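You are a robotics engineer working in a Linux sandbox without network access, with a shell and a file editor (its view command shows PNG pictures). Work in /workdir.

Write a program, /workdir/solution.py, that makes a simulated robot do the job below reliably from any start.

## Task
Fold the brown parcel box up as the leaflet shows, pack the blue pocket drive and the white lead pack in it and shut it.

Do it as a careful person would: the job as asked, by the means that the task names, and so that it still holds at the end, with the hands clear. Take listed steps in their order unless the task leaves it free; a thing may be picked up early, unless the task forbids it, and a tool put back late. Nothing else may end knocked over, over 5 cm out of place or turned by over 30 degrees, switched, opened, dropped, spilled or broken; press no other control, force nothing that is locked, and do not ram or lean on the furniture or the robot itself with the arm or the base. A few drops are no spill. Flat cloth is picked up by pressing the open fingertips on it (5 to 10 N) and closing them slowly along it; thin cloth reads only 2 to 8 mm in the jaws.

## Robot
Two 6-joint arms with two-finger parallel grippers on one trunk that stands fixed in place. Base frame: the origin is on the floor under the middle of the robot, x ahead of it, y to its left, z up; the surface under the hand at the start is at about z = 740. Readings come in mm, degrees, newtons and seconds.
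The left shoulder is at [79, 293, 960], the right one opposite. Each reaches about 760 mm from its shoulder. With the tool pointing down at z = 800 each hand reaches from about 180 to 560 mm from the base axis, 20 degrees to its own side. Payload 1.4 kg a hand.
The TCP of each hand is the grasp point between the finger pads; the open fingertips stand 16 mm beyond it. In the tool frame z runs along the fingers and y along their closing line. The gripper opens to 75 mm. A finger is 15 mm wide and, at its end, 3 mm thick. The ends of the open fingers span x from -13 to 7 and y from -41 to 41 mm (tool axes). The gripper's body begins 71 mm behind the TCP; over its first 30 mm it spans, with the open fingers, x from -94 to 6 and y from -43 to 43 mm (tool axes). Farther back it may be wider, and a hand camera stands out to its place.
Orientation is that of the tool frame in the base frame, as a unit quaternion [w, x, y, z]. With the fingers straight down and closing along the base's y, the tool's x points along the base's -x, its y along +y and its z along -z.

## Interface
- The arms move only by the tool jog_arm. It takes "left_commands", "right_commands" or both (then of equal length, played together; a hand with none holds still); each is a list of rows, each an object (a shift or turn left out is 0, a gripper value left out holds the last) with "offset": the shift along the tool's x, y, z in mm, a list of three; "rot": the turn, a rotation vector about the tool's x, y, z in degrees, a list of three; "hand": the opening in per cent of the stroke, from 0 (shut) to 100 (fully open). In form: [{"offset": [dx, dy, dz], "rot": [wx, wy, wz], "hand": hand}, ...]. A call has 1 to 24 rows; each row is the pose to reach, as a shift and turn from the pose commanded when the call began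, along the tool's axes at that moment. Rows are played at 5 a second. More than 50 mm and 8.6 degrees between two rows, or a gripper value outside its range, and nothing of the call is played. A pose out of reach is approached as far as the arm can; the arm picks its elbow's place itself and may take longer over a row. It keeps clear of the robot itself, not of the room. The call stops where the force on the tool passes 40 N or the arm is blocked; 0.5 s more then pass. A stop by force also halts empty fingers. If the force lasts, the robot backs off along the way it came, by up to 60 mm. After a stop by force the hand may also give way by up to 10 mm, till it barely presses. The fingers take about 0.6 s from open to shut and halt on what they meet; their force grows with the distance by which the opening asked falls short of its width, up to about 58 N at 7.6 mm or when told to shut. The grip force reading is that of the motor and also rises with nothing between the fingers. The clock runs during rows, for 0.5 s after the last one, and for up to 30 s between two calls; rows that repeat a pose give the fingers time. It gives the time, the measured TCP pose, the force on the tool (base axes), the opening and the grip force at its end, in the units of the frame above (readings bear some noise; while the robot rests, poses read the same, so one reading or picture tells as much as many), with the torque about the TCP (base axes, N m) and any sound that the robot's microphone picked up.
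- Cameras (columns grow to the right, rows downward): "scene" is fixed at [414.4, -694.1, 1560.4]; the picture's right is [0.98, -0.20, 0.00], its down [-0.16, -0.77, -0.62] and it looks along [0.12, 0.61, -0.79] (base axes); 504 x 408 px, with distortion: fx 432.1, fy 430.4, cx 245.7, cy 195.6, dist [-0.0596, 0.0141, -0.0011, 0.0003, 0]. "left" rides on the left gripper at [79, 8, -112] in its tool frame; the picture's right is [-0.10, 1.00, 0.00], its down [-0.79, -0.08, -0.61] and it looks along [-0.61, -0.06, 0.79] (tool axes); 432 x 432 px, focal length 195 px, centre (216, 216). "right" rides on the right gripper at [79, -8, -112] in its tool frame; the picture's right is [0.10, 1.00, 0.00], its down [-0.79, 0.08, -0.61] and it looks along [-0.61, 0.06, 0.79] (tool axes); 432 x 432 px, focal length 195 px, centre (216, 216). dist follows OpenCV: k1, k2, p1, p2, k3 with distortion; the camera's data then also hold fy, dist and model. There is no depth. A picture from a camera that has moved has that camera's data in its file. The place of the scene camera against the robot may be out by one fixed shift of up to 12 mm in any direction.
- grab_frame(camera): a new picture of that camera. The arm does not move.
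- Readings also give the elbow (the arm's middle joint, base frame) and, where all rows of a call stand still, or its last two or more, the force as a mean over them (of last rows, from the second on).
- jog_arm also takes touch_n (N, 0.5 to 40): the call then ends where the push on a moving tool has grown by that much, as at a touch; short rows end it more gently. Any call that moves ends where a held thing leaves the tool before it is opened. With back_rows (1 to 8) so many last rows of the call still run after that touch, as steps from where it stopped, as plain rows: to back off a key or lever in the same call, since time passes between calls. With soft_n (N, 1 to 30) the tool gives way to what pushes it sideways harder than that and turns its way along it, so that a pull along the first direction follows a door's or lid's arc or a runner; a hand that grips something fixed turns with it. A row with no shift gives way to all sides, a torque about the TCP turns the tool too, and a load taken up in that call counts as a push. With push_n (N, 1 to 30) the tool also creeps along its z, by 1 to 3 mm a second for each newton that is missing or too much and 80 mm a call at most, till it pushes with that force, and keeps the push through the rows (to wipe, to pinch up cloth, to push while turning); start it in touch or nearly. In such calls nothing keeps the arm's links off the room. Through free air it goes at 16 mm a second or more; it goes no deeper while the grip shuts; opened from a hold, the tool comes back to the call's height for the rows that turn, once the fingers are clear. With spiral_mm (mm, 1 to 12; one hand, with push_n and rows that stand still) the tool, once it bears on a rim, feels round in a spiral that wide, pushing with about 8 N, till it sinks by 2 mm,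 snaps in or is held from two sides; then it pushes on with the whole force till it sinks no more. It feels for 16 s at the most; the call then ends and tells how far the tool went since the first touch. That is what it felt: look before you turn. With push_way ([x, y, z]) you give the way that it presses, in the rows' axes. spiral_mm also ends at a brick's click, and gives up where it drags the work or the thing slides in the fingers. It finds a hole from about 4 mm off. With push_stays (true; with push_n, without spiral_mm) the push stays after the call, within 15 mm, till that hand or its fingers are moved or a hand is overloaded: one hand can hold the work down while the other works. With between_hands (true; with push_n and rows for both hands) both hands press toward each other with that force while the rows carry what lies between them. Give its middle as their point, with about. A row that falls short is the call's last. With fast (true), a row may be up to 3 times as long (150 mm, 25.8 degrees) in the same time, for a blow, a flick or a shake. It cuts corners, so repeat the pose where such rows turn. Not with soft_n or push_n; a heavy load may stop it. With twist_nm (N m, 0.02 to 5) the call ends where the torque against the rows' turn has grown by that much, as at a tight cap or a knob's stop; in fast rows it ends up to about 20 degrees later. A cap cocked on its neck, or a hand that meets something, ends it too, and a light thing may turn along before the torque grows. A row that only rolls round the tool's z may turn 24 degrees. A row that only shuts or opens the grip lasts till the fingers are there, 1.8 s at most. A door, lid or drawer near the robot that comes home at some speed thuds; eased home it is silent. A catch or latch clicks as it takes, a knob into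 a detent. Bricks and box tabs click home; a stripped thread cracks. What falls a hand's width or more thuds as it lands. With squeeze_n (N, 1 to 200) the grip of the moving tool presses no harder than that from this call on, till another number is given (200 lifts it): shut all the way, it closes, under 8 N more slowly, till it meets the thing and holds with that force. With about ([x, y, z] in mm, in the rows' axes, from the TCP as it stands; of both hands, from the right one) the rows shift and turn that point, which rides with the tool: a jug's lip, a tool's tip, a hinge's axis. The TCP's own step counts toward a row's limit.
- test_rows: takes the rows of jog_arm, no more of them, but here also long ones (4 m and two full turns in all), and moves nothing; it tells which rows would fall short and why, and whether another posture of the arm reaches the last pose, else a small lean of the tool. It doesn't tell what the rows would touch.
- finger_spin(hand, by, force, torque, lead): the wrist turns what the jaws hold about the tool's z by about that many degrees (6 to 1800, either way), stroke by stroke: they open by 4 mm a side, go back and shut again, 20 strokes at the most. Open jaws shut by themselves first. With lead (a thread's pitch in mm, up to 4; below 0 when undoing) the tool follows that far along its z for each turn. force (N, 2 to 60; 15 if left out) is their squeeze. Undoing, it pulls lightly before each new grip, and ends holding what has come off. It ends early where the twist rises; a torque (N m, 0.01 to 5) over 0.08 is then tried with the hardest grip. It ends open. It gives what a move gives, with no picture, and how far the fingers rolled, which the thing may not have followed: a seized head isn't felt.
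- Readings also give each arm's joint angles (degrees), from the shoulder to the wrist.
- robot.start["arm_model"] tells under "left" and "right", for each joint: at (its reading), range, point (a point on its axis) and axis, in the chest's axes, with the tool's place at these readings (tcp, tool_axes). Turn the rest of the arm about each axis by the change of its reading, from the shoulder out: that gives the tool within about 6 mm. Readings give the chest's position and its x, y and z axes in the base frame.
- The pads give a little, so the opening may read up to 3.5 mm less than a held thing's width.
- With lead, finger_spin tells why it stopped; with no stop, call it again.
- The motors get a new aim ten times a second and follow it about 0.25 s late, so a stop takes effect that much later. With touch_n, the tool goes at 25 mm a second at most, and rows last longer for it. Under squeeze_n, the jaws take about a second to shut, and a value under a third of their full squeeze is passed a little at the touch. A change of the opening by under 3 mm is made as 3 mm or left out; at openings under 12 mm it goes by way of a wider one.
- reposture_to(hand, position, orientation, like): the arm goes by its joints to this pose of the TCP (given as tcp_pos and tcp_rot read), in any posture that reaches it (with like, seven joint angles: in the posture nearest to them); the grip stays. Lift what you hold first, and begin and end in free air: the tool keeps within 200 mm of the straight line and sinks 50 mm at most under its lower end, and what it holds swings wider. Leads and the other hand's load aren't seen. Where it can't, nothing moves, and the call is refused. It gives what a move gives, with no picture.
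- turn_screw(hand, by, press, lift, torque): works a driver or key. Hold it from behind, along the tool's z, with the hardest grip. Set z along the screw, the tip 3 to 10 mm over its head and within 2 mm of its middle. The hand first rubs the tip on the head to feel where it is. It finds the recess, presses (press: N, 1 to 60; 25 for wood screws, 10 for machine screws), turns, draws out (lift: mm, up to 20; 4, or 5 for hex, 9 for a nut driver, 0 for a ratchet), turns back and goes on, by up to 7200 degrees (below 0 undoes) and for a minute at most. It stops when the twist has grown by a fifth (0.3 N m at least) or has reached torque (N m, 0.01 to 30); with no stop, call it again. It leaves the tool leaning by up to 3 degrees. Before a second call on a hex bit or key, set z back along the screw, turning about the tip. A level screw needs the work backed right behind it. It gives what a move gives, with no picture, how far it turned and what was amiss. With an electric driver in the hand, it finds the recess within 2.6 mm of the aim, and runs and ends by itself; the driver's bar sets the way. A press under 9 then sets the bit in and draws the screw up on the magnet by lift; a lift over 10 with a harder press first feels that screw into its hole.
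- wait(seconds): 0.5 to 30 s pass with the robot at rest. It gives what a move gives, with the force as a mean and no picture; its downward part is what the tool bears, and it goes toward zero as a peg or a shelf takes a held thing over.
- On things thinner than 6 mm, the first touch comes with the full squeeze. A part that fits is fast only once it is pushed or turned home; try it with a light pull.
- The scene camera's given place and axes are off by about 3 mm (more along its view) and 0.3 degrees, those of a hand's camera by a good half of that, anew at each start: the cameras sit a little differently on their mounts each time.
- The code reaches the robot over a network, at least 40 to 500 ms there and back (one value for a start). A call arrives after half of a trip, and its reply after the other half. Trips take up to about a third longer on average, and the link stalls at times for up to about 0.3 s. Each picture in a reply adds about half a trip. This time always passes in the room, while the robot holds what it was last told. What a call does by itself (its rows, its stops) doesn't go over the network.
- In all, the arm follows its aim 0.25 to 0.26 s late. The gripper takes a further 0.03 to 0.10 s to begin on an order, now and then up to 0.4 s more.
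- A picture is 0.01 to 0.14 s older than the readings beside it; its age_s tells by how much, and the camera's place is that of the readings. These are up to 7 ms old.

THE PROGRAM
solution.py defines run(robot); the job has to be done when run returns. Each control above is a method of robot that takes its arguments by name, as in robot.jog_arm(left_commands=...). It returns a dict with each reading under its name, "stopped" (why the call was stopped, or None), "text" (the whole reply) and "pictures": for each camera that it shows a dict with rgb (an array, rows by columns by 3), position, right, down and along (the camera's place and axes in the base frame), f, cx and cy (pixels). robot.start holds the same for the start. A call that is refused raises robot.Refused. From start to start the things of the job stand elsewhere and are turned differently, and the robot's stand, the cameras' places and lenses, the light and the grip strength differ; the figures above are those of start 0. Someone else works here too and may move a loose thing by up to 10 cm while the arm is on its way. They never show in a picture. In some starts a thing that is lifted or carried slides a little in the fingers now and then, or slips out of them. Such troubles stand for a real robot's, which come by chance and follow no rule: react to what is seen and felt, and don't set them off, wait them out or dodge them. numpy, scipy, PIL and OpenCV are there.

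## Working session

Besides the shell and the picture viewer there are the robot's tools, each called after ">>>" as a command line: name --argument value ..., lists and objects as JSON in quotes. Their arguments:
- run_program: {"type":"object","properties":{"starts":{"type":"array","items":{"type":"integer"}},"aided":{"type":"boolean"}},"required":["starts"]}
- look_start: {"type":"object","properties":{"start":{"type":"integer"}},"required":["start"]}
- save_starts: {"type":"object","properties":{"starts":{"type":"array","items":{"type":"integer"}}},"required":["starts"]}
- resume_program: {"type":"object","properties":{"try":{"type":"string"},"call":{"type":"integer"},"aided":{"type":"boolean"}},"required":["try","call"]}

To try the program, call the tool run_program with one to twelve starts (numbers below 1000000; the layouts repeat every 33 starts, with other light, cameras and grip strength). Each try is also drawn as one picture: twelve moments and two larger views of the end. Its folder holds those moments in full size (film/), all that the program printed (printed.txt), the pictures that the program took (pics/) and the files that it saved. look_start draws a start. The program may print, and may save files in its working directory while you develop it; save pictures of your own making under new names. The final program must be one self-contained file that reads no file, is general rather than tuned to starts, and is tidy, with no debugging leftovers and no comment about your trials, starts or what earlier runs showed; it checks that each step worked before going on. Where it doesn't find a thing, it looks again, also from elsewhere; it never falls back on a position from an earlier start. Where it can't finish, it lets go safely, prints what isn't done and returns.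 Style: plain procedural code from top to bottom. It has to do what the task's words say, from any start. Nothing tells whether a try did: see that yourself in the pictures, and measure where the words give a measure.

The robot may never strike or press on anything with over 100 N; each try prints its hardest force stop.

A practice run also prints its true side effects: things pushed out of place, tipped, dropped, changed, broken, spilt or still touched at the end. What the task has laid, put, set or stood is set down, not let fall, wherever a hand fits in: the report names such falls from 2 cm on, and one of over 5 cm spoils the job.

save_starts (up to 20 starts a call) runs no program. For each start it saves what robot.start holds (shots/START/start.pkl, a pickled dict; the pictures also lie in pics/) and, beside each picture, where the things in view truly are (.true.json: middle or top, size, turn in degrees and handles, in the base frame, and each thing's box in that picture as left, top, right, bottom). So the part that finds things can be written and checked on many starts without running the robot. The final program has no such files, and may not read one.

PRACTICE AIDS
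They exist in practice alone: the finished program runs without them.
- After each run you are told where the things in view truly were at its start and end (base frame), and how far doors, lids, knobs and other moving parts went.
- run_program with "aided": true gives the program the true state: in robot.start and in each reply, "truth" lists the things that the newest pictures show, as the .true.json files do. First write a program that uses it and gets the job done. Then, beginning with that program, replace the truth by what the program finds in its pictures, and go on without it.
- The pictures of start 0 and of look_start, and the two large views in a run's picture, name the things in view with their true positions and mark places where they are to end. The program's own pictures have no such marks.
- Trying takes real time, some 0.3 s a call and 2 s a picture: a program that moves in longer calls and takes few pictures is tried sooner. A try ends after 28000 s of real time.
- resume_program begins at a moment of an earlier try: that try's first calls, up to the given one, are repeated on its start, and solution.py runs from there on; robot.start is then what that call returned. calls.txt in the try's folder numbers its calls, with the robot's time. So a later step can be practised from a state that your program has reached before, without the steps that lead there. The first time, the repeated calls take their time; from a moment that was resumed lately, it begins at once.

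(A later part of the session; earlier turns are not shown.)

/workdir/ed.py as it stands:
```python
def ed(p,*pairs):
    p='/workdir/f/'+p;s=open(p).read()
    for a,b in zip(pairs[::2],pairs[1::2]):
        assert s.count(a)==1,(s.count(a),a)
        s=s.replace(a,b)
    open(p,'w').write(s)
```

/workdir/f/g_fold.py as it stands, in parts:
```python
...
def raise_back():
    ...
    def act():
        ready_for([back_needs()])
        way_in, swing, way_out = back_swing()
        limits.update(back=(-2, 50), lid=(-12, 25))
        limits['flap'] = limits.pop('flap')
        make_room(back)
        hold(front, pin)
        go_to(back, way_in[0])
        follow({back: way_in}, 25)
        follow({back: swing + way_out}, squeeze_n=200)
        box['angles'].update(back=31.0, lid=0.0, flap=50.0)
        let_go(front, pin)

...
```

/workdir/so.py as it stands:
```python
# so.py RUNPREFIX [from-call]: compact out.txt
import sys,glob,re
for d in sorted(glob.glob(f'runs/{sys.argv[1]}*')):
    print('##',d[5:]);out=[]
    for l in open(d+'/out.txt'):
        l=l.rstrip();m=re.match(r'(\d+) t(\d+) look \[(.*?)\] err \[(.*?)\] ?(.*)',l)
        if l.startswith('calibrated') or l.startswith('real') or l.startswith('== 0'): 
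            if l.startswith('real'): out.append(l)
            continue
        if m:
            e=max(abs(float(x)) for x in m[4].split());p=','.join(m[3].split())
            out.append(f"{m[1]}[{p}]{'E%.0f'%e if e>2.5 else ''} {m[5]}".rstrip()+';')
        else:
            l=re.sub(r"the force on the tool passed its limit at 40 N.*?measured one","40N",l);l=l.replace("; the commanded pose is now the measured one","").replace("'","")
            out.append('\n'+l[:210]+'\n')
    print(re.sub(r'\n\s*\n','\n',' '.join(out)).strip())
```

```bash
cd /workdir && cat f/b_things.py f/h_items.py; python3 so.py 070 2>&1 | head -150
```

```text
# ---------------------------------------------------------------- the things

# The blank in its own frame: x across, y from the front wall to the lid, z up from the table.
CARD, HALF_X, HALF_Y, WALL, EAR_Y = 3.0, 84.0, 81.6, 49.0, 78.3
STRIP, INNER, LID, FLAP, WING_X, WING = 6.7, 46.7, 152.9, 40.0, 79.4, 40.6
MARK = {1: '+', -1: '-'}


def both_halves(half):
    return half + [(-x, y) for x, y in half[::-1]]


def blank_panels():
    """name: (parent, point on the crease, crease axis, outline), parents first."""
    panels = {
        'base': (None, None, None, both_halves([(84, -81.6), (84, 81.6)])),
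        'front': ('base', (0, -81.6), -X, both_halves([(84, -130.6), (84, -81.6)])),
        'top': ('front', (0, -130.6), -X, both_halves([(81, -137.3), (81, -130.6)])),
        'inner': ('top', (0, -137.3), -X, both_halves([(28.3, -184), (31.3, -187), (60.8, -187), (63.8, -184),
                                                       (78.1, -184), (81, -137.3)])),
        'back': ('base', (0, 81.6), X, both_halves([(84, 81.6), (84, 130.6)])),
        'lid': ('back', (0, 130.6), X, both_halves([(79.4, 130.6), (79.4, 283.5)])),
        'flap': ('lid', (0, 283.5), X, both_halves([(75, 283.5), (62, 323.5)])),
    }
    for s, mark in MARK.items():
        shapes = {
            'side': ('base', (84, 0), -s * Y, [(84, -78.3), (133, -78.3), (133, 78.3), (84, 78.3)]),
            'front ear': ('side' + mark, (0, -78.3), -X, [(87.4, -137.8), (120.5, -137.8), (131.1, -119.8),
                                                          (131.1, -78.3), (87.4, -78.3)]),
            'back ear': ('side' + mark, (0, 78.3), X, [(87.4, 78.3), (131.1, 78.3), (131.1, 115.3), (120.8, 134.5),
                                                       (87.4, 134.5)]),
            'wing': ('lid', (79.4, 0), -s * Y, [(79.4, 137), (92, 141.6), (103.3, 152.7), (120, 179.5), (120, 261),
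                                                (79.4, 277)]),
        }
        for name, (parent, point, axis, outline) in shapes.items():
            panels[name + mark] = (parent, (s * point[0], point[1]), axis, [(s * x, y) for x, y in outline[::s]])
    return panels


def new_thing(name, colour, thick, panels, holes=()):
    """A thing made of flat panels, with points along their edges and a chart of them at 2 pixels a mm."""
    owner, points, normals = [], [], []
    chart = np.full((1400, 1400), 255, np.uint8)
    outlines = [(k, k, panel[3]) for k, panel in enumerate(panels.values())] + [(0, 255, hole) for hole in holes]
    for k, ink, outline in outlines:
        corners = np.array([(x, y, 0.0) for x, y in outline])
        cv2.fillPoly(chart, [np.round(corners[:, :2] * 2 + 700).astype(np.int32)], ink)
        for a, b in zip(corners, np.roll(corners, -1, 0)):
            n = int(np.linalg.norm(b - a) / 4 + 0.3)
            owner += [k] * n
            points += [a + (b - a) * (i + 0.5) / n for i in range(n)]
            normals += [np.cross(unit(b - a), Z)] * n
    return dict(name=name, colour=colour, thick=thick, panels=panels, chart=chart, owner=np.array(owner),
                points=np.array(points), normals=np.array(normals), place=None, flip=1.0, floor=0.0,
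                angles={part: 0.0 for part in list(panels)[1:]})


def new_box():
    slots = [[(s * x, y) for x, y in [(28.4, -78.2), (28.4, -72.5), (63.6, -72.5), (63.6, -78.2)][::s]] for s in MARK]
    return new_thing('box', 'card', CARD, blank_panels(), slots)


def new_item(name, colour, length, width, height):
    outline = both_halves([(width / 2, -length / 2), (width / 2, length / 2)])
    return dict(new_thing(name, colour, height, {'body': (None, None, None, outline)}), half=np.array([width, length]) / 2)


def pose_of(thing):
    return on_table(thing['place'], thing['flip'])


def panel_frames(thing, angles):
    """The frames of the panels' mid-planes in the thing's frame, for crease angles in degrees (0 is flat)."""
    frames = {}
    for name, (parent, point, axis, _) in thing['panels'].items():
        if parent is None:
            frames[name] = frame(Z * (thing['floor'] + thing['thick'] / 2))
        else:
            R, p = turn(axis, angles[name]), np.array([*point, 0.0])
            frames[name] = frames[parent] @ frame(p - R @ p, R)
    return np.array(list(frames.values()))


def placed(frames, owner, points):
    return dot(frames[owner, :3, :3], points[:, None]) + frames[owner, :3, 3]


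def points_of(thing):
    """Points all over the thing as it is folded now, in its own frame."""
    points = placed(panel_frames(thing, thing['angles']), thing['owner'], thing['points'])
    return np.vstack([points[::5]] + [points[thing['owner'] == k].mean(0) for k in range(len(thing['panels']))])


def cast(thing, frames, eye, rays, panels):
    """Depth and number of the first face of these panels that each ray meets; -1 where it meets none."""
    depth, face = np.full(len(rays), np.inf), np.full(len(rays), -1)
    for k in panels:
        start, way = at(inv(frames[k]), eye), rays @ frames[k, :3, :3]
        for level in (-thing['thick'] / 2, thing['thick'] / 2):
            t = (level - start[2]) / (way[:, 2] + 1e-9)
            cell = np.clip((start[:2] + t[:, None] * way[:, :2]) * 2 + 700.5, 0, 1399).astype(int)
            met = (t > 0) & (t < depth) & (thing['chart'][cell[:, 1], cell[:, 0]] == k)
            depth[met], face[met] = t[met], k
    return depth, face
# ---------------------------------------------------------------- the items

def grip_on(item, side, lean):
    """The waypoint that takes the item across its width, in the item's frame."""
    return touch((0, 4 * side, item['floor'] + 5 + lean / 10), tool_axes(side * Y, lean), jaws=2 * item['half'][0] + 16)


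def choose_grip(item):
    """The best margin of reach, with the hand, the camera's side and the lean that give it."""
    box, options = at(pose_of(S['box']), points_of(S['box'])), []
    for lean in (20, 28, 10):
        for hand in HANDS:
            for side in MARK:
                grip = moved(pose_of(item), grip_on(item, side, lean))
                poses = np.array([beside(grip, z * Z)['pose'] for z in (0, 80)])
                room = np.linalg.norm(spread_over(poses, TOOL_CORNERS)[..., None, :] - box, axis=-1).min() - 30
                options.append((min(reach_margin(hand, poses).min(), max(room / 3, 2.5), 5), hand, side, lean))
    return max(options, key=lambda option: option[0])


def follow_item(item, view):
    """Updates the item's place from the view, if it fits; the item may lie on the table or on the card."""
    view = dict(view, table=view['table'] + view['card'])
    for reach in (16, 120):
        trial = dict(item)
        search_place([view], trial, reach, reach / 2)
        if fit_outline([view], trial, (8, 4, 3))[0] > 0.75:
            item['place'] = trial['place']
            return True
    return False


def look_at_item(item):
    hand = min(HANDS, key=lambda hand: np.linalg.norm(arm_base(hand)[:2] - item['place'][:2]) - 100 * SIDE[hand])
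    park(other(hand))
    view = view_from(hand, pose_of(item)[:3, 3] + 20 * SIDE[hand] * Y, SIDE[hand] * Y, free_height())
    if not follow_item(item, view):
        find_item(item)


def pull_nearer(item):
    """Lays a fingertip on an item that no grip reaches and draws it toward the left arm."""
    top = pose_of(item)[:3, 3] + item['thick'] * Z
    way = unit(np.array([330, 230, top[2]]) - top)
    back = unit((arm_base('left') - top) * (1, 1, 0))
    options = [('left', touch(top, turn(np.cross(Z, back), tilt) @ tool_axes(turn(Z, swing) @ back)))
               for tilt in (30, 40, 50, 60) for swing in (90, -90)]
    for distance in (min(130, np.linalg.norm(top[:2] - (330, 230))), 90, 60, 40):
        path = at(pose_of(item), points_of(item))[:, None] + np.outer(np.linspace(0, distance, 6), way)
        if all(gap_to(rest, path).min() > 5 for rest in S['items'] if rest is not item) and drag(options, distance * way):
            item['place'] = item['place'] + 0.9 * distance * way
            return look_at_item(item)
    raise Failed(f"the {item['name']} cannot be reached")


def within_reach(item):
    for _ in range(4):
        if choose_grip(item)[0] > 2:
            break
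        look_at_item(item)
        if choose_grip(item)[0] <= 2:
            pull_nearer(item)
    return choose_grip(item)[1:]


def take(item, hand, side, lean):
    """Comes over the item, looks where it lies now, and takes it."""
    grip = grip_on(item, side, lean)
    park(other(hand))
    for _ in range(3):
        aim = pose_of(item)
        over = moved(aim, beside(grip, 80 * Z, OPEN))
        rise(hand, free_height())
        travel(hand, above(hand, over, free_height()))
        follow_in_room({hand: [over]})
        if not follow_item(item, shoot(hand)):
            find_item(item)
            raise Failed(f"the {item['name']} lay elsewhere")
        if apart(aim, pose_of(item))[0] < 15:
            break
    grip = moved(pose_of(item), grip)
    if reach_margin(hand, grip['pose']) < 0:
        raise Failed(f"the {item['name']} lay out of that grip's reach")
    follow_in_room({hand: [beside(grip, z * Z) for z in (60, 35, 35, 15, 4, 0)]}, 30)
    follow_in_room({hand: [dict(grip, jaws=0)] * 6}, squeeze_n=25)
    if not -6 < S['reply'][hand + '_finger_gap'] - 2 * item['half'][0] < 3:
        raise Failed(f"the {item['name']} is not rightly in the fingers")


def item_way(item, hand, grip, goal):
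    """Waypoints that carry the gripped item to just over the goal, level, and no higher than what it passes needs."""
    start = pose_of(item)
    spin = bearing(*(goal[:3, :3] @ start[:3, :3].T)[1::-1, 0])
    shares = np.linspace(0, 1, int(np.linalg.norm(goal[:2, 3] - start[:2, 3]) / 20) + 6)
    ways = [[frame(np.append((start + t * (goal - start))[:2, 3], TABLE), turn(Z, t * angle) @ start[:3, :3]) for t in shares]
            for angle in (spin, spin - 360 * np.sign(spin))]
    way = max(ways, key=lambda way: reach_margin(hand, np.array([frame(60 * Z) @ T @ grip['pose'] for T in way])).min())
    own = np.vstack([points_of(item) * (1, 1, 0), at(grip['pose'], TOOL_CORNERS) - 20 * Z])
    others = np.vstack([at(pose_of(thing), points_of(thing)) + thing['thick'] / 2 * Z
                        for thing in [S['box']] + S['items'] if thing is not item])
    heights = []
    for T in way:
        offsets = others - at(T, own)[:, None]
        heights.append(max([18.0, *(offsets[np.linalg.norm(offsets[..., :2], axis=-1) < 35, 2] + 12)]))
    heights = [max(heights[max(k - 1, 0):k + 2]) for k in range(len(way))]
    return [moved(frame(z * Z) @ T, dict(grip, jaws=0, push=1.5 * Z)) for T, z in zip(way, heights)]


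def move_item(item, hand, side, lean, goal):
    """Takes the item and sets it down with its underside's middle at the goal (a frame in the room)."""
    take(item, hand, side, lean)
    grip = grip_on(item, side, lean)
    way = item_way(item, hand, grip, goal)
    end = moved(goal @ frame(-item['floor'] * Z), dict(grip, jaws=0))
    height = way[-1]['point'][2] - end['point'][2]
    S['carrying'] = True
    follow_in_room({hand: way + [beside(end, height * Z)]}, 25)
    if S['reply'][hand + '_finger_gap'] < item['thick'] / 2:
        forget_trail(hand)
        raise Failed(f"the {item['name']} slipped out of the fingers")
    follow_in_room({hand: [beside(end, 8 * Z), beside(end, 3 * Z), end, dict(end, push=-2 * Z)]}, 15)
    S['carrying'] = False
    jaws = 2 * item['half'][0] + 7
    follow_in_room({hand: [beside(end, z * Z, jaws) for z in (0, 0, 0, 0, 15, 30, 85)]})
    item['place'] = np.array([*goal[:2, 3], bearing(goal[1, 0], goal[0, 0])])


def set_aside(item, zone):
    """Moves an item that lies in the zone of the work (points in the room) to the nearest free spot outside it."""
    def done():
        return gap_to(item, zone).min() > 14

    def act():
        hand, side, lean = within_reach(item)
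        if done():
            return
        places = lattice(range(230, 600, 15), range(60, 440, 15), range(0, 360, 15))
        frames, grip = on_table(places), grip_on(item, side, lean)
        spots = spread_over(frames, points_of(item) * (1.4, 1.1, 0))
        margins = [reach_margin(hand, frame(z * Z) @ frames @ grip['pose']) for z in (0, 80)]
        margins += [charted('footing', spots).min(1) / 2]
        margins += [(gap_to(rest, spots).min(1) - 15) / 3 for rest in S['items'] if rest is not item]
        busy = np.vstack([zone, at(pose_of(S['box']), points_of(S['box']))])
        margins.append([((np.abs(at(inv(T), busy)[:, :2]) - item['half']).max(1).min() - 20) / 3 for T in frames])
        best = (np.minimum(np.min(margins, 0), 7) - 0.004 * place_distance(places, item['place'])).argmax()
        move_item(item, hand, side, lean, frames[best])

    until(f"Setting the {item['name']} aside", done, act, 4)


def berth(item, s):
    """Where the item is let down in the box: along that side wall, tipped so that the finger clears the wall."""
    return frame((s * (62 - item['half'][0]), 4, CARD + item['half'][0] * sin(8)), turn(Y, -8 * s))


def packed(item):
    corners = at(inv(pose_of(S['box'])) @ pose_of(item), item['points'])
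    return np.abs(corners[:, 0]).max() < 73 and -62 < corners[:, 1].min() and corners[:, 1].max() < 72


def pack_item(item, s):
    box, tried = S['box'], []

    def done():
        if tried:
            hand = tried[-1]
            view = view_of_box(hand, 40 * outward(hand)[1])
            follow_box([view], {}, 16)
            if not follow_item(item, view):
                find_item(item)
            item['floor'] = CARD * (np.abs(at(inv(pose_of(box)), pose_of(item)[:3, 3])[:2]).max() < HALF_Y)
        return packed(item)

    def act():
        hand, side, lean = within_reach(item)
        inside = berth(item, s) @ frame(R=turn(Z, 0 if side * outward(hand)[1] > 0 else 180))
        end = moved(inside, grip_on(item, side, lean))
        ready_for([{hand: [beside(end, 70 * Z), end]}])
        tried.append(hand)
        move_item(item, hand, side, lean, pose_of(box) @ inside @ np.diag([box['flip'], 1, 1, 1]))
        item['floor'] = CARD

    until(f"Packing the {item['name']}", done, act, 5)
## 070_start0
== 1 clear_the_table call 49 t 107.7
== 2 fold_sides call 49 t 107.7
 51[526,-118,167] s-=-1(0); 59[403,-110,163]; 67[405,-110,163] s-=16(16); 75[394,-108,164] s-=37(32); 83[396,-108,164] s-=68(67) fe-=8(-1) be-=-1(-1); 92[389,-107,164] s-=78(77) fe-=-1(-0) be-=1(-0); 101[380,-105,165] s-=82(81) fe-=-1(0) be-=1(1); 103[379,-103,165] s+=-2(0); 111[383,-105,165] s+=13(16); 119[395,-109,164] s+=26(29); 127[393,-107,164] s+=51(49); 135[392,-107,164] s+=69(68) fe+=-2(-1) be+=-2(-1); 144[400,-109,163] s+=78(76) fe+=-1(0) be+=-0(0); 152[375,-110,167]; 161[383,-113,167] s+=81(80) fe+=-2(-1) be+=-1(-1); 170[390,-115,166] s+=83(82) fe+=-1(0) be+=-0(0); 
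== 3 fold_ears call 170 t 363.6 s+:82 s-:79
 174[390,-115,166] fe+=-0(0) s+=83(82); 183[389,-85,179]; 196[388,-86,180] fe+=78(77) s+=84(82); 209[386,-84,180] fe+=82(81) s+=83(82); 213[385,-84,180] fe-=0(0) s-=80(79); 226[383,-84,181] fe-=83(82) s-=82(81); 230[383,-84,181] be+=0(-0) s+=83(82); 243[382,-85,179] be+=71(74) s+=83(82); 256[379,-87,178] be+=72(74) s+=83(82); 260[380,-87,178] be-=1(0) s-=82(81); 273[380,-86,177] be-=74(77) s-=82(81); 286[381,-87,177] be-=74(81) s-=82(81); 
== 4 fold_front call 286 t 562.9 be+:74 be-:81 fe+:81 fe-:82 s+:82 s-:81
 290[381,-86,177] F=1(0); 303[382,-86,177] F=2(0) T=-3(-0); 316[382,-87,177] F=32(30) T=-2(1); 319[382,-87,177] F=32(30) T=-2(1); 
  !! 326 [lock:1378, fold_front:1386] [heard: click, click]
 333[382,-85,177]; 344[382,-85,177]; 
== 5 fold_flap_and_wings call 344 t 680.3 be+:74 be-:80 F90 fe+:90 fe-:90 I96 s+:89 s-:89 T83
 347[382,-88,177] fl=-1(0); 355[383,-84,177] fl=18(18); 363[383,-86,177] fl=50(50); 365[383,-85,177] w+=1(1); 373[383,-85,177] w+=16(16); 381[389,-80,180] w+=37(36); 389[387,-79,180] w+=69(68); 398[388,-80,180] w+=84(82); 400[388,-81,180] w-=-1(0); 408[387,-80,180] w-=19(19); 416[380,-74,177] w-=38(38); 424[380,-75,177] w-=72(71); 433[384,-76,177] w-=88(86); 
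== 6 raise_back call 433 t 857.2 be+:74 be-:80 fl49 F90 fe+:90 fe-:90 I96 s+:89 s-:89 T83 w+:82 w-:86
 437[383,-73,177] fl=48(49); 449[384,-74,178] B=11(2) L=18(30) fl=57(36); 461[384,-77,178] B=15(3) L=17(32) fl=56(36); 
  !! 467 [act:1437, raise_back:1441] [stopped in row 6 (left hand): 40N]
Raising the back wall: stopped in row 6 (left hand): 40N.
 475[385,-73,178] B=4(4) L=32(33) fl=53(38); 
FAILED Raising the back wall did not work B4 be+:74 be-:80 fl38 F90 fe+:90 fe-:90 I96 L33 s+:89 s-:89 T83 w+:82 w-:86
 real 1729
## 070_start16
== 1 clear_the_table call 48 t 118.2
== 2 fold_sides call 48 t 118.2
 50[525,-114,171] s-=-1(0); 60[470,-155,169]; 70[474,-156,168] s-=16(16); 80[462,-155,169] s-=36(31); 90[464,-155,169] s-=71(69) fe-=7(-1) be-=-1(-1); 100[434,-84,186]; 111[423,-86,187] s-=79(78) fe-=-2(-0) be-=1(0); 121[438,-83,186]; 132[420,-86,188] s-=82(81) fe-=-1(0) be-=2(1); 134[419,-85,188] s+=0(0); 144[457,-181,210]; 152[459,-180,210] s+=17(16); 160[468,-176,209] s+=37(32); 168[441,-204,210]; 176[440,-207,210] s+=69(68) fe+=-1(-0) be+=1(-0); 185[449,-202,209] s+=76(75) fe+=0(-0) be+=1(-0); 193[444,-260,210]; 202[456,-254,210] s+=79(79) fe+=-1(0) be+=-0(-0); 211[467,-250,209] s+=82(81) fe+=-2(-1) be+=-1(-1); 
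== 3 fold_ears call 211 t 572.5 s+:81 s-:80
 215[466,-250,209] fe+=-1(-1) s+=82(81); 224[475,-85,186]; 237[474,-87,185] fe+=83(82) s+=84(81); 241[474,-87,185] fe-=0(0) s-=81(80); 250[461,-71,180]; 263[458,-72,180] fe-=85(83) s-=82(82); 267[457,-73,180] be+=-0(-0) s+=82(81); 276[482,-71,186]; 290[482,-73,185] be+=72(75) s+=83(82); 303[481,-76,184] be+=74(77) s+=83(82); 307[481,-76,183] be-=1(1) s-=82(81); 316[444,-62,185]; 330[443,-64,185] be-=75(82) s-=83(82); 343[442,-64,185] be-=75(85) s-=83(82); 
== 4 fold_front call 343 t 859.7 be+:77 be-:85 fe+:81 fe-:83 s+:81 s-:82
 347[442,-64,185] F=1(0); 360[442,-62,185] F=2(1) T=-3(-0); 374[442,-63,185] F=30(30) T=-1(1); 377[442,-63,185] F=31(30) T=-1(1); 
  !! 384 [lock:1378, fold_front:1386] [heard: click, click]
 391[441,-63,185]; 402[441,-62,185]; 
== 5 fold_flap_and_wings call 402 t 995.9 be+:77 be-:85 F90 fe+:90 fe-:90 I99 s+:89 s-:89 T80
 405[440,-65,185] fl=-1(0); 413[441,-64,185] fl=18(18); 421[442,-66,185]E3 fl=54(54); 423[442,-66,185] w+=1(1); 431[442,-63,186] w+=17(18); 439[442,-70,180]; 447[444,-72,180] w+=52(53); 457[443,-72,180] w+=72(71); 468[443,-72,180] w+=86(84); 470[443,-71,180] w-=-1(1); 478[445,-72,180] w-=14(14); 486[440,-67,177] w-=37(36); 494[439,-66,178] w-=73(71); 503[440,-67,178] w-=89(87); 
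== 6 raise_back call 503 t 1244.1 be+:76 be-:84 fl54 F90 fe+:90 fe-:90 I99 s+:90 s-:89 T80 w+:84 w-:87
 507[439,-66,178] fl=52(54); 519[439,-67,177] B=12(6) L=19(28) fl=47(38); 531[439,-67,177] B=13(5) L=14(26) fl=53(47); 543[439,-70,177] B=16(8) L=19(30) fl=48(38); 
FAILED Raising the back wall did not work B8 be+:77 be-:84 fl38 F90 fe+:90 fe-:90 I99 L30 s+:89 s-:89 T80 w+:84 w-:87
 real 2150
## 070_start2
== 1 clear_the_table call 49 t 114.0
== 2 fold_sides call 49 t 114.0
 51[337,-24,191] s-=-1(0); 61[338,-23,191] s-=10(11); 71[324,-27,191] s-=26(24); 79[326,-27,191] s-=53(50); 87[327,-26,191] s-=72(70) fe-=4(-0) be-=0(-0); 96[320,-29,191] s-=79(78) fe-=-1(-0) be-=0(-0); 105[312,-31,192] s-=82(81) fe-=-1(0) be-=1(1); 107[311,-30,192] s+=-1(0); 115[363,-85,180]; 123[362,-84,180] s+=17(18); 
  !! 126 [act:1143, fold_alone:1147] [stopped in row 5 (right hand): 40N]
Folding the side+: stopped in row 5 (right hand): 40N.
 131[360,-84,180] s+=17(18); 139[370,-84,179] s+=33(32); 147[356,-97,174]; 155[352,-96,175] s+=69(68); 164[362,-97,174] s+=78(77) fe+=-0(0) be+=0(0); 172[352,-110,168]; 181[362,-114,167] s+=81(81) fe+=-2(-2) be+=-2(-2); 190[372,-117,166] s+=84(83) fe+=-4(-3) be+=-3(-3); 
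== 3 fold_ears call 190 t 442.6 be+:-3 fe+:-3 s+:83 s-:80
 194[373,-118,166] fe+=-3(-3) s+=84(83); 203[391,-84,179]; 216[392,-85,178] fe+=81(80) s+=84(83); 220[392,-85,178] fe-=0(0) s-=81(80); 233[391,-85,178] fe-=82(80) s-=83(82); 237[391,-85,178] be+=-1(-2) s+=84(83); 250[390,-87,177] be+=69(71) s+=84(83); 263[390,-89,176] be+=72(74) s+=84(83); 267[390,-89,176] be-=1(1) s-=82(81); 280[391,-89,175] be-=76(78) s-=83(82); 293[391,-89,175] be-=79(81) s-=83(82); 
== 4 fold_front call 293 t 633.1 be+:74 be-:81 fe+:80 fe-:80 s+:83 s-:82
 297[392,-89,175] F=2(0); 310[392,-89,175] F=13(11) T=-5(-1); 323[391,-89,175] F=33(31) T=-2(1); 326[391,-89,175] F=33(31) T=-2(1); 340[391,-90,175] F=62(51) T=70(48) I=52(63); 353[391,-88,175] F=91(90) T=66(73) I=108(106); 
  !! 356 [front_press:1330, lock:1370] [heard: click, click]
 364[392,-87,175] F=88(90) T=68(81) I=105(98); 
== 5 fold_flap_and_wings call 364 t 794.0 be+:73 be-:81 F90 fe+:90 fe-:90 I98 s+:89 s-:89 T81
 367[391,-89,175] fl=-1(0); 375[392,-85,175] fl=20(19); 383[391,-87,175] fl=59(56); 385[392,-87,175] w+=0(0); 393[391,-86,176] w+=19(19); 401[391,-86,176] w+=41(40); 409[388,-85,176] w+=72(72); 418[388,-84,176] w+=84(84); 420[388,-84,176] w-=0(0); 428[387,-84,175] w-=16(16); 436[379,-75,172] w-=35(36); 444[375,-77,173] w-=73(72); 453[375,-76,173] w-=87(86); 
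== 6 raise_back call 453 t 983.5 be+:73 be-:81 fl56 F90 fe+:90 fe-:90 I98 s+:89 s-:89 T81 w+:84 w-:86
 456[375,-76,173] fl=55(56); 468[375,-78,173] B=6(1) L=24(30) fl=49(38); 480[375,-78,173] B=8(1) L=20(30) fl=54(44); 492[376,-78,173] B=14(1) L=13(30) fl=56(49); 
FAILED Raising the back wall did not work be+:74 be-:81 fl49 F90 fe+:90 fe-:90 I98 L30 s+:89 s-:89 T81 w+:84 w-:86
 real 1750
## 070_start20
== 1 clear_the_table call 49 t 107.5
Setting the pocket drive aside: the pocket drive is not in the fingers.
== 2 fold_sides call 73 t 164.4
 77[346,-23,190] s-=-1(0); 85[335,35,191]; 94[336,35,191] s-=15(17); 102[326,31,191] s-=34(33); 110[328,32,191] s-=70(68); 119[320,29,191] s-=79(78) fe-=-0(0) be-=-5(0); 128[310,25,192] s-=82(81) fe-=-0(-0) be-=-2(-0); 131[308,26,192] s+=-0(0); 140[369,80,180]; 148[366,79,180] s+=12(13); 156[375,78,180] s+=28(28); 164[372,78,180] s+=67(65); 173[371,93,178]; 183[385,90,178] s+=77(75) fe+=-1(-1) be+=0(-1); 192[354,96,180]; 202[367,94,179] s+=81(79) fe+=-0(-0) be+=-1(0); 211[353,95,180]; 221[365,92,179] s+=83(82) fe+=-0(-0) be+=-4(-0); 
== 3 fold_ears call 221 t 491.8 s+:82 s-:80
 225[366,93,180] fe+=-1(-0) s+=83(82); 238[364,94,180] fe+=80(79) s+=83(82); 251[362,95,180] fe+=82(82) s+=83(82); 255[362,95,180] fe-=-0(-0) s-=81(80); 268[362,96,181] fe-=79(79) s-=82(81); 281[362,96,181] fe-=81(82) s-=82(81); 284[362,96,181] be+=-0(-0) s+=82(82); 297[360,93,180] be+=68(70) s+=82(82); 310[358,93,179] be+=70(73) s+=83(82); 323[356,91,177] be+=73(74) s+=83(82); 327[355,91,177] be-=1(-0) s-=82(81); 340[354,91,177] be-=79(79) s-=82(82); 353[352,92,177] be-=82(83) s-=82(82); 
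== 4 fold_front call 353 t 714.5 be+:74 be-:83 fe+:82 fe-:81 s+:82 s-:82
 357[352,91,177] F=2(0); 370[353,91,177] F=2(0) T=-3(-0); 383[352,91,177] F=3(0) T=-5(-0); 396[352,90,177] F=32(30) T=-3(1); 399[352,90,177] F=31(30) T=-3(1); 413[352,91,177] F=90(90) T=66(78) I=109(101); 
  !! 416 [front_press:1330, lock:1370] [heard: click, click]
 424[352,91,177] F=88(89) T=77(90) I=114(89); 
== 5 fold_flap_and_wings call 424 t 858.1 be+:74 be-:83 F89 fe+:90 fe-:90 I89 s+:89 s-:89 T90
 427[351,90,177] fl=-1(0); 435[350,94,177] fl=19(19); 443[351,91,177] fl=54(53); 445[350,91,177] w+=-0(0); 453[370,86,180]; 461[369,84,180] w+=16(17); 469[370,90,183] w+=37(37); 477[368,90,183] w+=72(72); 488[368,89,183] w+=86(85); 490[368,89,183] w-=-0(0); 498[364,87,174]; 506[366,84,175] w-=4(4); 514[367,85,174] w-=19(20); 522[368,84,174] w-=50(48); 530[370,84,175] w-=73(71); 539[370,85,175] w-=87(86); 
== 6 raise_back call 539 t 1098.1 be+:74 be-:82 fl52 F89 fe+:90 fe-:90 I89 s+:90 s-:89 T90 w+:85 w-:86
 543[370,85,175] fl=52(52); 552[370,3,186]; 
  !! 558 [act:1437, raise_back:1441] [stopped in row 16 (right hand): the held thing left the tool]
 567[371,0,186] B=2(-0) L=10(12) fl=48(47); 579[372,-1,186] B=9(1) L=20(31) fl=54(37); 591[373,-4,186] B=9(2) L=24(33) fl=49(36); 
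FAILED Raising the back wall did not work B2 be+:74 be-:82 fl36 F89 fe+:90 fe-:90 I91 L33 s+:89 s-:89 T88 w+:85 w-:86
 real 1969
## 070_start22
== 1 clear_the_table call 50 t 106.9
== 2 fold_sides call 50 t 106.9
 52[478,-118,210] s-=-0(0); 60[391,-139,213]; 68[393,-138,213] s-=13(13); 76[383,-147,214] s-=36(29); 84[383,-149,215] s-=64(63) fe-=2(0) be-=1(0); 93[374,-155,215] s-=76(75) fe-=-3(-1) be-=-0(-1); 103[417,-76,186]; 114[406,-78,187] s-=81(81) fe-=-2(-0) be-=0(-0); 125[396,-80,188] s-=84(83) fe-=-3(-1) be-=-1(-2); 127[395,-79,189] s+=0(0); 
137 t308 LOOK FAILED [395 -79 189] err [33.4  9.6  6.4] s+=12(0)
 147[362,-89,182] s+=1(0) s-=32(19); 157[424,-130,180]E3; 167[426,-131,180] s+=18(16); 177[432,-131,180] s+=31(30); 187[405,-157,181]; 197[404,-157,181]E3 s+=64(64); 208[411,-155,182] s+=73(73) fe+=-1(-1) be+=-0(-1); 216[398,10,210]; 226[405,14,209] s+=80(79) fe+=-0(0) be+=0(0); 
  !! 229 [act:1143, fold_alone:1147] [stopped in row 19 (left hand): 40N]
Folding the side+: stopped in row 19 (left hand): 40N.
  !! 230 [back_off:675, fold_alone:1147] [stopped in row 12 (left hand): 40N]
The left hand did not get clear: stopped in row 12 (left hand): 40N.
 234[448,26,207]E6 s+=79(79) fe+=2(0) be+=0(0); 243[393,7,210]; 253[398,8,210] s+=83(82) fe+=-4(-4) be+=-2(-4); 
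== 3 fold_ears call 253 t 596.5 be+:-4 fe+:-4 s+:82 s-:21
 257[398,9,210] fe+=-4(-4) s+=83(82); 266[427,-46,181]; 279[425,-47,181] fe+=77(77) s+=83(82); 292[421,-46,181] fe+=80(80) s+=83(82); 296[421,-46,181] fe-=-2(-1) s-=23(21); 309[421,-46,181] fe-=-1(-1) s-=21(21); 322[421,-46,181] fe-=-1(-1) s-=21(21); 335[421,-46,181] fe-=-1(-1) s-=21(21); 348[421,-46,181] fe-=-1(-1) s-=21(21); 361[421,-46,181] fe-=-1(-1) s-=21(21); 
FAILED Folding the front ear- did not work be+:-2 fe+:80 s+:82 s-:21
 real 1310
## 070_start3
== 1 clear_the_table call 51 t 108.4
== 2 fold_sides call 67 t 147.0
 70[529,-215,19] s-=-1(0); 79[392,-117,13]; 87[391,-117,12] s-=17(18); 95[379,-118,12] s-=38(33); 103[380,-118,12] s-=70(68) fe-=-1(-1) be-=-6(-1); 112[370,-121,12] s-=79(78) fe-=-0(-0) be-=-5(0); 121[354,-125,11] s-=82(81) fe-=1(0) be-=-10(0); 
124 t265 LOOK FAILED [ 354 -125   11] err [-0.5 -0.9  0.2] s+=0(0)
 136[354,-124,11] s-=82(81) s+=-2(0); 147[385,-88,0]; 155[386,-86,1] s+=14(16); 163[396,-84,1] s+=27(32); 171[395,-84,1] s+=68(66); 180[393,-92,1]; 
  !! 184 [act:1143, fold_alone:1147] [stopped in row 19 (right hand): 40N]
Folding the side+: stopped in row 19 (right hand): 40N.
189 t404 LOOK FAILED [393 -92   1] err [-122.1  -38.7   -5.6] s+=68(67) fe+=0(-0) be+=0(-0)
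 201[514,-54,7] s+=68(67) s-=81(80) fe+=-0(-0) be+=1(-0); 209[394,-95,1]; 
  !! 212 [act:1143, fold_alone:1147] [stopped in row 19 (right hand): 40N]
Folding the side+: stopped in row 19 (right hand): 40N.
218 t461 LOOK FAILED [394 -95   1] err [-178.1  -50.7   -3.1] s+=68(70) fe+=-0(-0) be+=1(-0)
 230[572,-43,5] s+=70(70) s-=81(79) fe+=-1(-0) be+=1(-0); 238[388,-83,1]; 
  !! 241 [act:1143, fold_alone:1147] [stopped in row 19 (right hand): 40N]
Folding the side+: stopped in row 19 (right hand): 40N.
246 t518 LOOK FAILED [388 -83   1] err [-124.6  -36.6    1.4] s+=70(70) fe+=-1(-0) be+=1(-0)
 256[510,-47,0] s+=70(70) s-=80(79) fe+=-0(-0) be+=0(-0); 264[383,-82,1]; 273[394,-82,1] s+=78(76) fe+=-2(-1) be+=0(-1); 284[377,-96,1]; 294[388,-93,1] s+=81(80) fe+=-2(-1) be+=-3(-1); 303[403,-92,1] s+=82(82) fe+=0(0) be+=-5(0); 
== 3 fold_ears call 303 t 638.6 s+:82 s-:79
 307[403,-92,1] fe+=-0(0) s+=83(82); 320[402,-92,2] fe+=78(79) s+=83(82); 333[404,-94,1] fe+=81(83) s+=84(82); 337[404,-93,1] fe-=0(0) s-=80(79); 350[404,-95,1] fe-=77(79) s-=82(81); 363[406,-96,1] fe-=79(82) s-=83(81); 367[406,-96,1] be+=-0(0) s+=83(81); 380[400,-97,1] be+=71(72) s+=83(82); 393[395,-96,2] be+=74(73) s+=83(82); 397[395,-96,2] be-=1(0) s-=82(81); 410[394,-97,2] be-=77(79) s-=82(81); 423[394,-97,2] be-=83(83) s-=82(81); 
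== 4 fold_front call 423 t 840.2 be+:73 be-:83 fe+:83 fe-:82 s+:82 s-:81
 426[393,-96,2] F=1(0); 439[394,-96,2] F=2(0) T=-3(0); 452[394,-95,2] F=32(30) T=-2(1); 456[394,-95,2] F=32(30) T=-2(1); 
  !! 463 [lock:1378, fold_front:1386] [heard: click, click]
 470[394,-95,2]; 481[394,-96,2]; 
== 5 fold_flap_and_wings call 481 t 957.6 be+:73 be-:83 F89 fe+:90 fe-:90 I92 s+:89 s-:89 T87
 484[393,-95,2] fl=-1(0); 492[394,-100,2] fl=15(16); 500[394,-97,2] fl=45(46); 502[394,-99,2] w+=-1(0); 
  !! 505 [act:1143, fold_alone:1147] [stopped in row 16 (left hand): the held thing left the tool]
 511[396,-100,1] w+=13(15); 
  !! 514 [act:1143, fold_alone:1147] [stopped in row 16 (left hand): the held thing left the tool]
  !! 515 [act:1143, fold_alone:1147] [stopped in row 1 (left hand): the held thing left the tool]
 521[399,-104,-2] w+=39(39); 530[389,-84,0]; 539[389,-84,0] w+=70(70); 548[389,-83,0] w+=85(85); 549[389,-83,0] w-=-0(0); 557[391,-83,0] w-=20(20); 565[392,-84,0] w-=47(47); 573[396,-84,-1] w-=72(71); 582[397,-84,-1] w-=87(86); 
== 6 raise_back call 582 t 1161.2 be+:72 be-:82 fl45 F89 fe+:90 fe-:90 I93 s+:90 s-:89 T87 w+:85 w-:86
 586[396,-84,-1] fl=44(45); 595[387,-49,-12]; 608[388,-47,-12] B=19(-0) L=7(32) fl=31(35); 620[388,-44,-11] B=17(-0) L=12(34) fl=37(34); 632[389,-39,-11] B=19(-0) L=11(36) fl=37(34); 
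FAILED Raising the back wall did not work be+:73 be-:82 fl34 F89 fe+:90 fe-:90 I93 L36 s+:89 s-:89 T86 w+:85 w-:86
 real 2190
```

>>> resume_program --try "070_start3" --call 180 --aided true

```text
start 3: the program ran to its end; ended at 1005 s after 305 calls; force stops 0; side effects: none; picture: runs/072_start3/film.png
truly, at the start (base frame, mm): brown parcel box middle [530.0, -216.0, 741.0], turned 19.0 degrees; blue pocket drive middle [510.0, 257.0, 748.0], turned -13.0 degrees; brown parcel box inside top [530.0, -214.0, 743.0], turned 19.0 degrees; white lead pack middle [362.0, 261.0, 750.0], turned 112.0 degrees; brown parcel box left front ear middle [462.0, -353.0, 741.0], turned to -0.0 degrees (shut 90.0, open 0.0); brown parcel box left side middle [427.0, -251.0, 741.0], turned to 0.0 degrees (shut 90.0, open 0.0); brown parcel box inner wall middle [582.0, -369.0, 741.0], turned to 0.0 degrees (shut 90.0, open 0.0); brown parcel box wall top middle [573.0, -343.0, 741.0], turned to -0.0 degrees (shut 90.0, open 0.0); brown parcel box front wall middle [564.0, -317.0, 741.0], turned to -0.0 degrees (shut 90.0, open 0.0); brown parcel box left back ear middle [393.0, -151.0, 741.0], turned to 0.0 degrees (shut 90.0, open 0.0)
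truly, at the end (base frame, mm): brown parcel box middle [392.0, -46.0, 741.0], turned -13.0 degrees; brown parcel box inside top [392.0, -45.0, 743.0], turned -13.0 degrees; white lead pack middle [367.0, 347.0, 750.0], turned 120.0 degrees; brown parcel box lid flap middle [450.0, 209.0, 861.0], turned to 45.2 degrees (shut 90.0, open 0.0); brown parcel box lid middle [434.0, 140.0, 804.0], turned to -0.2 degrees (shut 90.0, open 0.0); brown parcel box left lid wing middle [353.0, 151.0, 822.0], turned to 85.8 degrees (shut 90.0, open 0.0); brown parcel box wall top middle [374.0, -123.0, 790.0], turned to 91.3 degrees (shut 90.0, open 0.0); brown parcel box right lid wing middle [511.0, 115.0, 822.0], turned to 86.9 degrees (shut 90.0, open 0.0); brown parcel box front wall middle [374.0, -126.0, 766.0], turned to 89.4 degrees (shut 90.0, open 0.0); brown parcel box inner wall middle [375.0, -119.0, 766.0], turned to 87.8 degrees (shut 90.0, open 0.0); brown parcel box right side middle [474.0, -65.0, 766.0], turned to 89.3 degrees (shut 90.0, open 0.0); brown parcel box left side middle [310.0, -28.0, 766.0], turned to 90.0 degrees (shut 90.0, open 0.0); brown parcel box back wall middle [414.0, 54.0, 754.0], turned to 29.9 degrees (shut 90.0, open 0.0); brown parcel box left back ear middle [354.0, 41.0, 766.0], turned to 93.4 degrees (shut 90.0, open 0.0); brown parcel box right back ear middle [464.0, 17.0, 766.0], turned to 91.7 degrees (shut 90.0, open 0.0); ring binder middle [831.0, 325.0, 899.0], turned -90.0 degrees
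truly, parts that move: brown parcel box left front ear turns from 90 (shut) to 0 (open) degrees: -0 at the start, -0.7 to 172 on the way, 89.6 at the end; brown parcel box left side turns from 90 (shut) to 0 (open) degrees: 0 at the start, 0 to 125.3 on the way, 90 at the end; brown parcel box inner wall turns from 90 (shut) to 0 (open) degrees: 0 at the start, 0 to 100.2 on the way, 87.8 at the end; brown parcel box wall top turns from 90 (shut) to 0 (open) degrees: -0 at the start, -0.1 to 92.4 on the way, 91.3 at the end; brown parcel box front wall turns from 90 (shut) to 0 (open) degrees: -0 at the start, -0 to 93.2 on the way, 89.4 at the end; brown parcel box left back ear turns from 90 (shut) to 0 (open) degrees: 0 at the start, -0.7 to 172 on the way, 93.4 at the end; brown parcel box back wall turns from 90 (shut) to 0 (open) degrees: 0 at the start, -0.5 to 74.6 on the way, 29.9 at the end; brown parcel box right back ear turns from 90 (shut) to 0 (open) degrees: 0.4 at the start, 0.2 to 172 on the way, 91.7 at the end
```

```bash
cd /workdir; python3 so.py 072
```

```text
## 072_start3
== 2 fold_sides call 181 t 383.6 s+:66 s-:80
 183[394,-92,1] s-=81(80); 192[383,-92,1] s-=84(83) fe-=0(0) be-=-3(0); 195[383,-92,1] s+=66(65); 204[400,-90,2] s+=76(75) fe+=-1(-1) be+=0(-1); 213[379,-95,1]; 222[395,-92,2] s+=81(79) fe+=-1(-0) be+=-4(-0); 231[374,-96,0]; 242[391,-91,2] s+=82(81) fe+=-0(-0) be+=-7(-0); 
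== 3 fold_ears call 242 t 525.7 s+:81 s-:82
 246[391,-91,2] fe+=-1(-0) s+=83(81); 260[393,-92,2] fe+=89(92) s+=84(81); 264[393,-92,2] fe-=-0(0) s-=83(82); 278[391,-91,1] fe-=88(92) s-=84(83); 282[391,-90,1] be+=0(0) s+=83(81); 296[391,-90,1] be+=94(94) s+=83(81); 300[391,-90,1] be-=1(0) s-=84(83); 314[389,-91,1] be-=96(93) s-=84(83); 
== 4 fold_front call 314 t 647.5 be+:94 be-:93 fe+:91 fe-:92 s+:81 s-:83
 318[388,-90,1] F=1(0); 331[389,-90,1] F=33(31) T=-1(1); 335[389,-90,1] F=32(31) T=-1(1); 
  !! 342 [lock:1397, fold_front:1405] [heard: click, click]
 351[389,-90,1]; 362[389,-91,1]; 
== 5 fold_flap_and_wings call 362 t 741.4 be+:94 be-:92 F89 fe+:90 fe-:90 I88 s+:89 s-:89 T92
 365[389,-89,1] fl=-1(0); 
  !! 368 [act:1159, fold_alone:1163] [stopped in row 16 (left hand): the held thing left the tool]
 374[388,-92,1] fl=20(20); 383[390,-88,1] fl=49(50); 385[388,-90,1] w+=2(0); 
  !! 388 [act:1159, fold_alone:1163] [stopped in row 16 (left hand): the held thing left the tool]
 394[391,-92,0] w+=13(16); 402[397,-97,-3] w+=36(37); 413[395,-97,-3] w+=69(70); 424[394,-98,-3] w+=87(86); 426[392,-99,-3] w-=0(0); 
  !! 429 [act:1159, fold_alone:1163] [stopped in row 16 (left hand): the held thing left the tool]
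 435[393,-99,-2] w-=21(21); 443[395,-98,-3] w-=54(52); 451[397,-99,-3] w-=74(73); 459[401,-98,-3] w-=88(87); 
== 6 raise_back call 459 t 952.3 be+:93 be-:92 fl50 F89 fe+:90 fe-:90 I88 s+:89 s-:89 T91 w+:86 w-:87
 463[400,-99,-3] fl=48(50); 472[387,-49,-12]; 485[388,-47,-12] B=28(30) L=2(-0) fl=47(45); 
END t 1004.5 B30 be+:93 be-:92 fl45 F89 fe+:90 fe-:90 I88 s+:90 s-:89 T91 w+:86 w-:87 {brown: array([392., -46., -13.,   1.,   0.]), blue : array([513., 301., -15.,   8.,   0.]), white: array([367., 347., 120.,
 real 1092
```

```bash
cd /workdir && python3 - <<'E'
from ed import ed
ed('g_fold.py',"limits.update(back=(-2, 50), lid=(-12, 25))","limits.update(back=(-2, 50), lid=(-12, 40))")
E
python3 mk.py && cat so.py
```

```text
# so.py RUNPREFIX [from-call]: compact out.txt
import sys,glob,re
for d in sorted(glob.glob(f'runs/{sys.argv[1]}*')):
    print('##',d[5:]);out=[]
    for l in open(d+'/out.txt'):
        l=l.rstrip();m=re.match(r'(\d+) t(\d+) look \[(.*?)\] err \[(.*?)\] ?(.*)',l)
        if l.startswith('calibrated') or l.startswith('real') or l.startswith('== 0'): 
            if l.startswith('real'): out.append(l)
            continue
        if m:
            e=max(abs(float(x)) for x in m[4].split());p=','.join(m[3].split())
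            out.append(f"{m[1]}[{p}]{'E%.0f'%e if e>2.5 else ''} {m[5]}".rstrip()+';')
        else:
            l=re.sub(r"the force on the tool passed its limit at 40 N.*?measured one","40N",l);l=l.replace("; the commanded pose is now the measured one","").replace("'","")
            out.append('\n'+l[:210]+'\n')
    print(re.sub(r'\n\s*\n','\n',' '.join(out)).strip())
```

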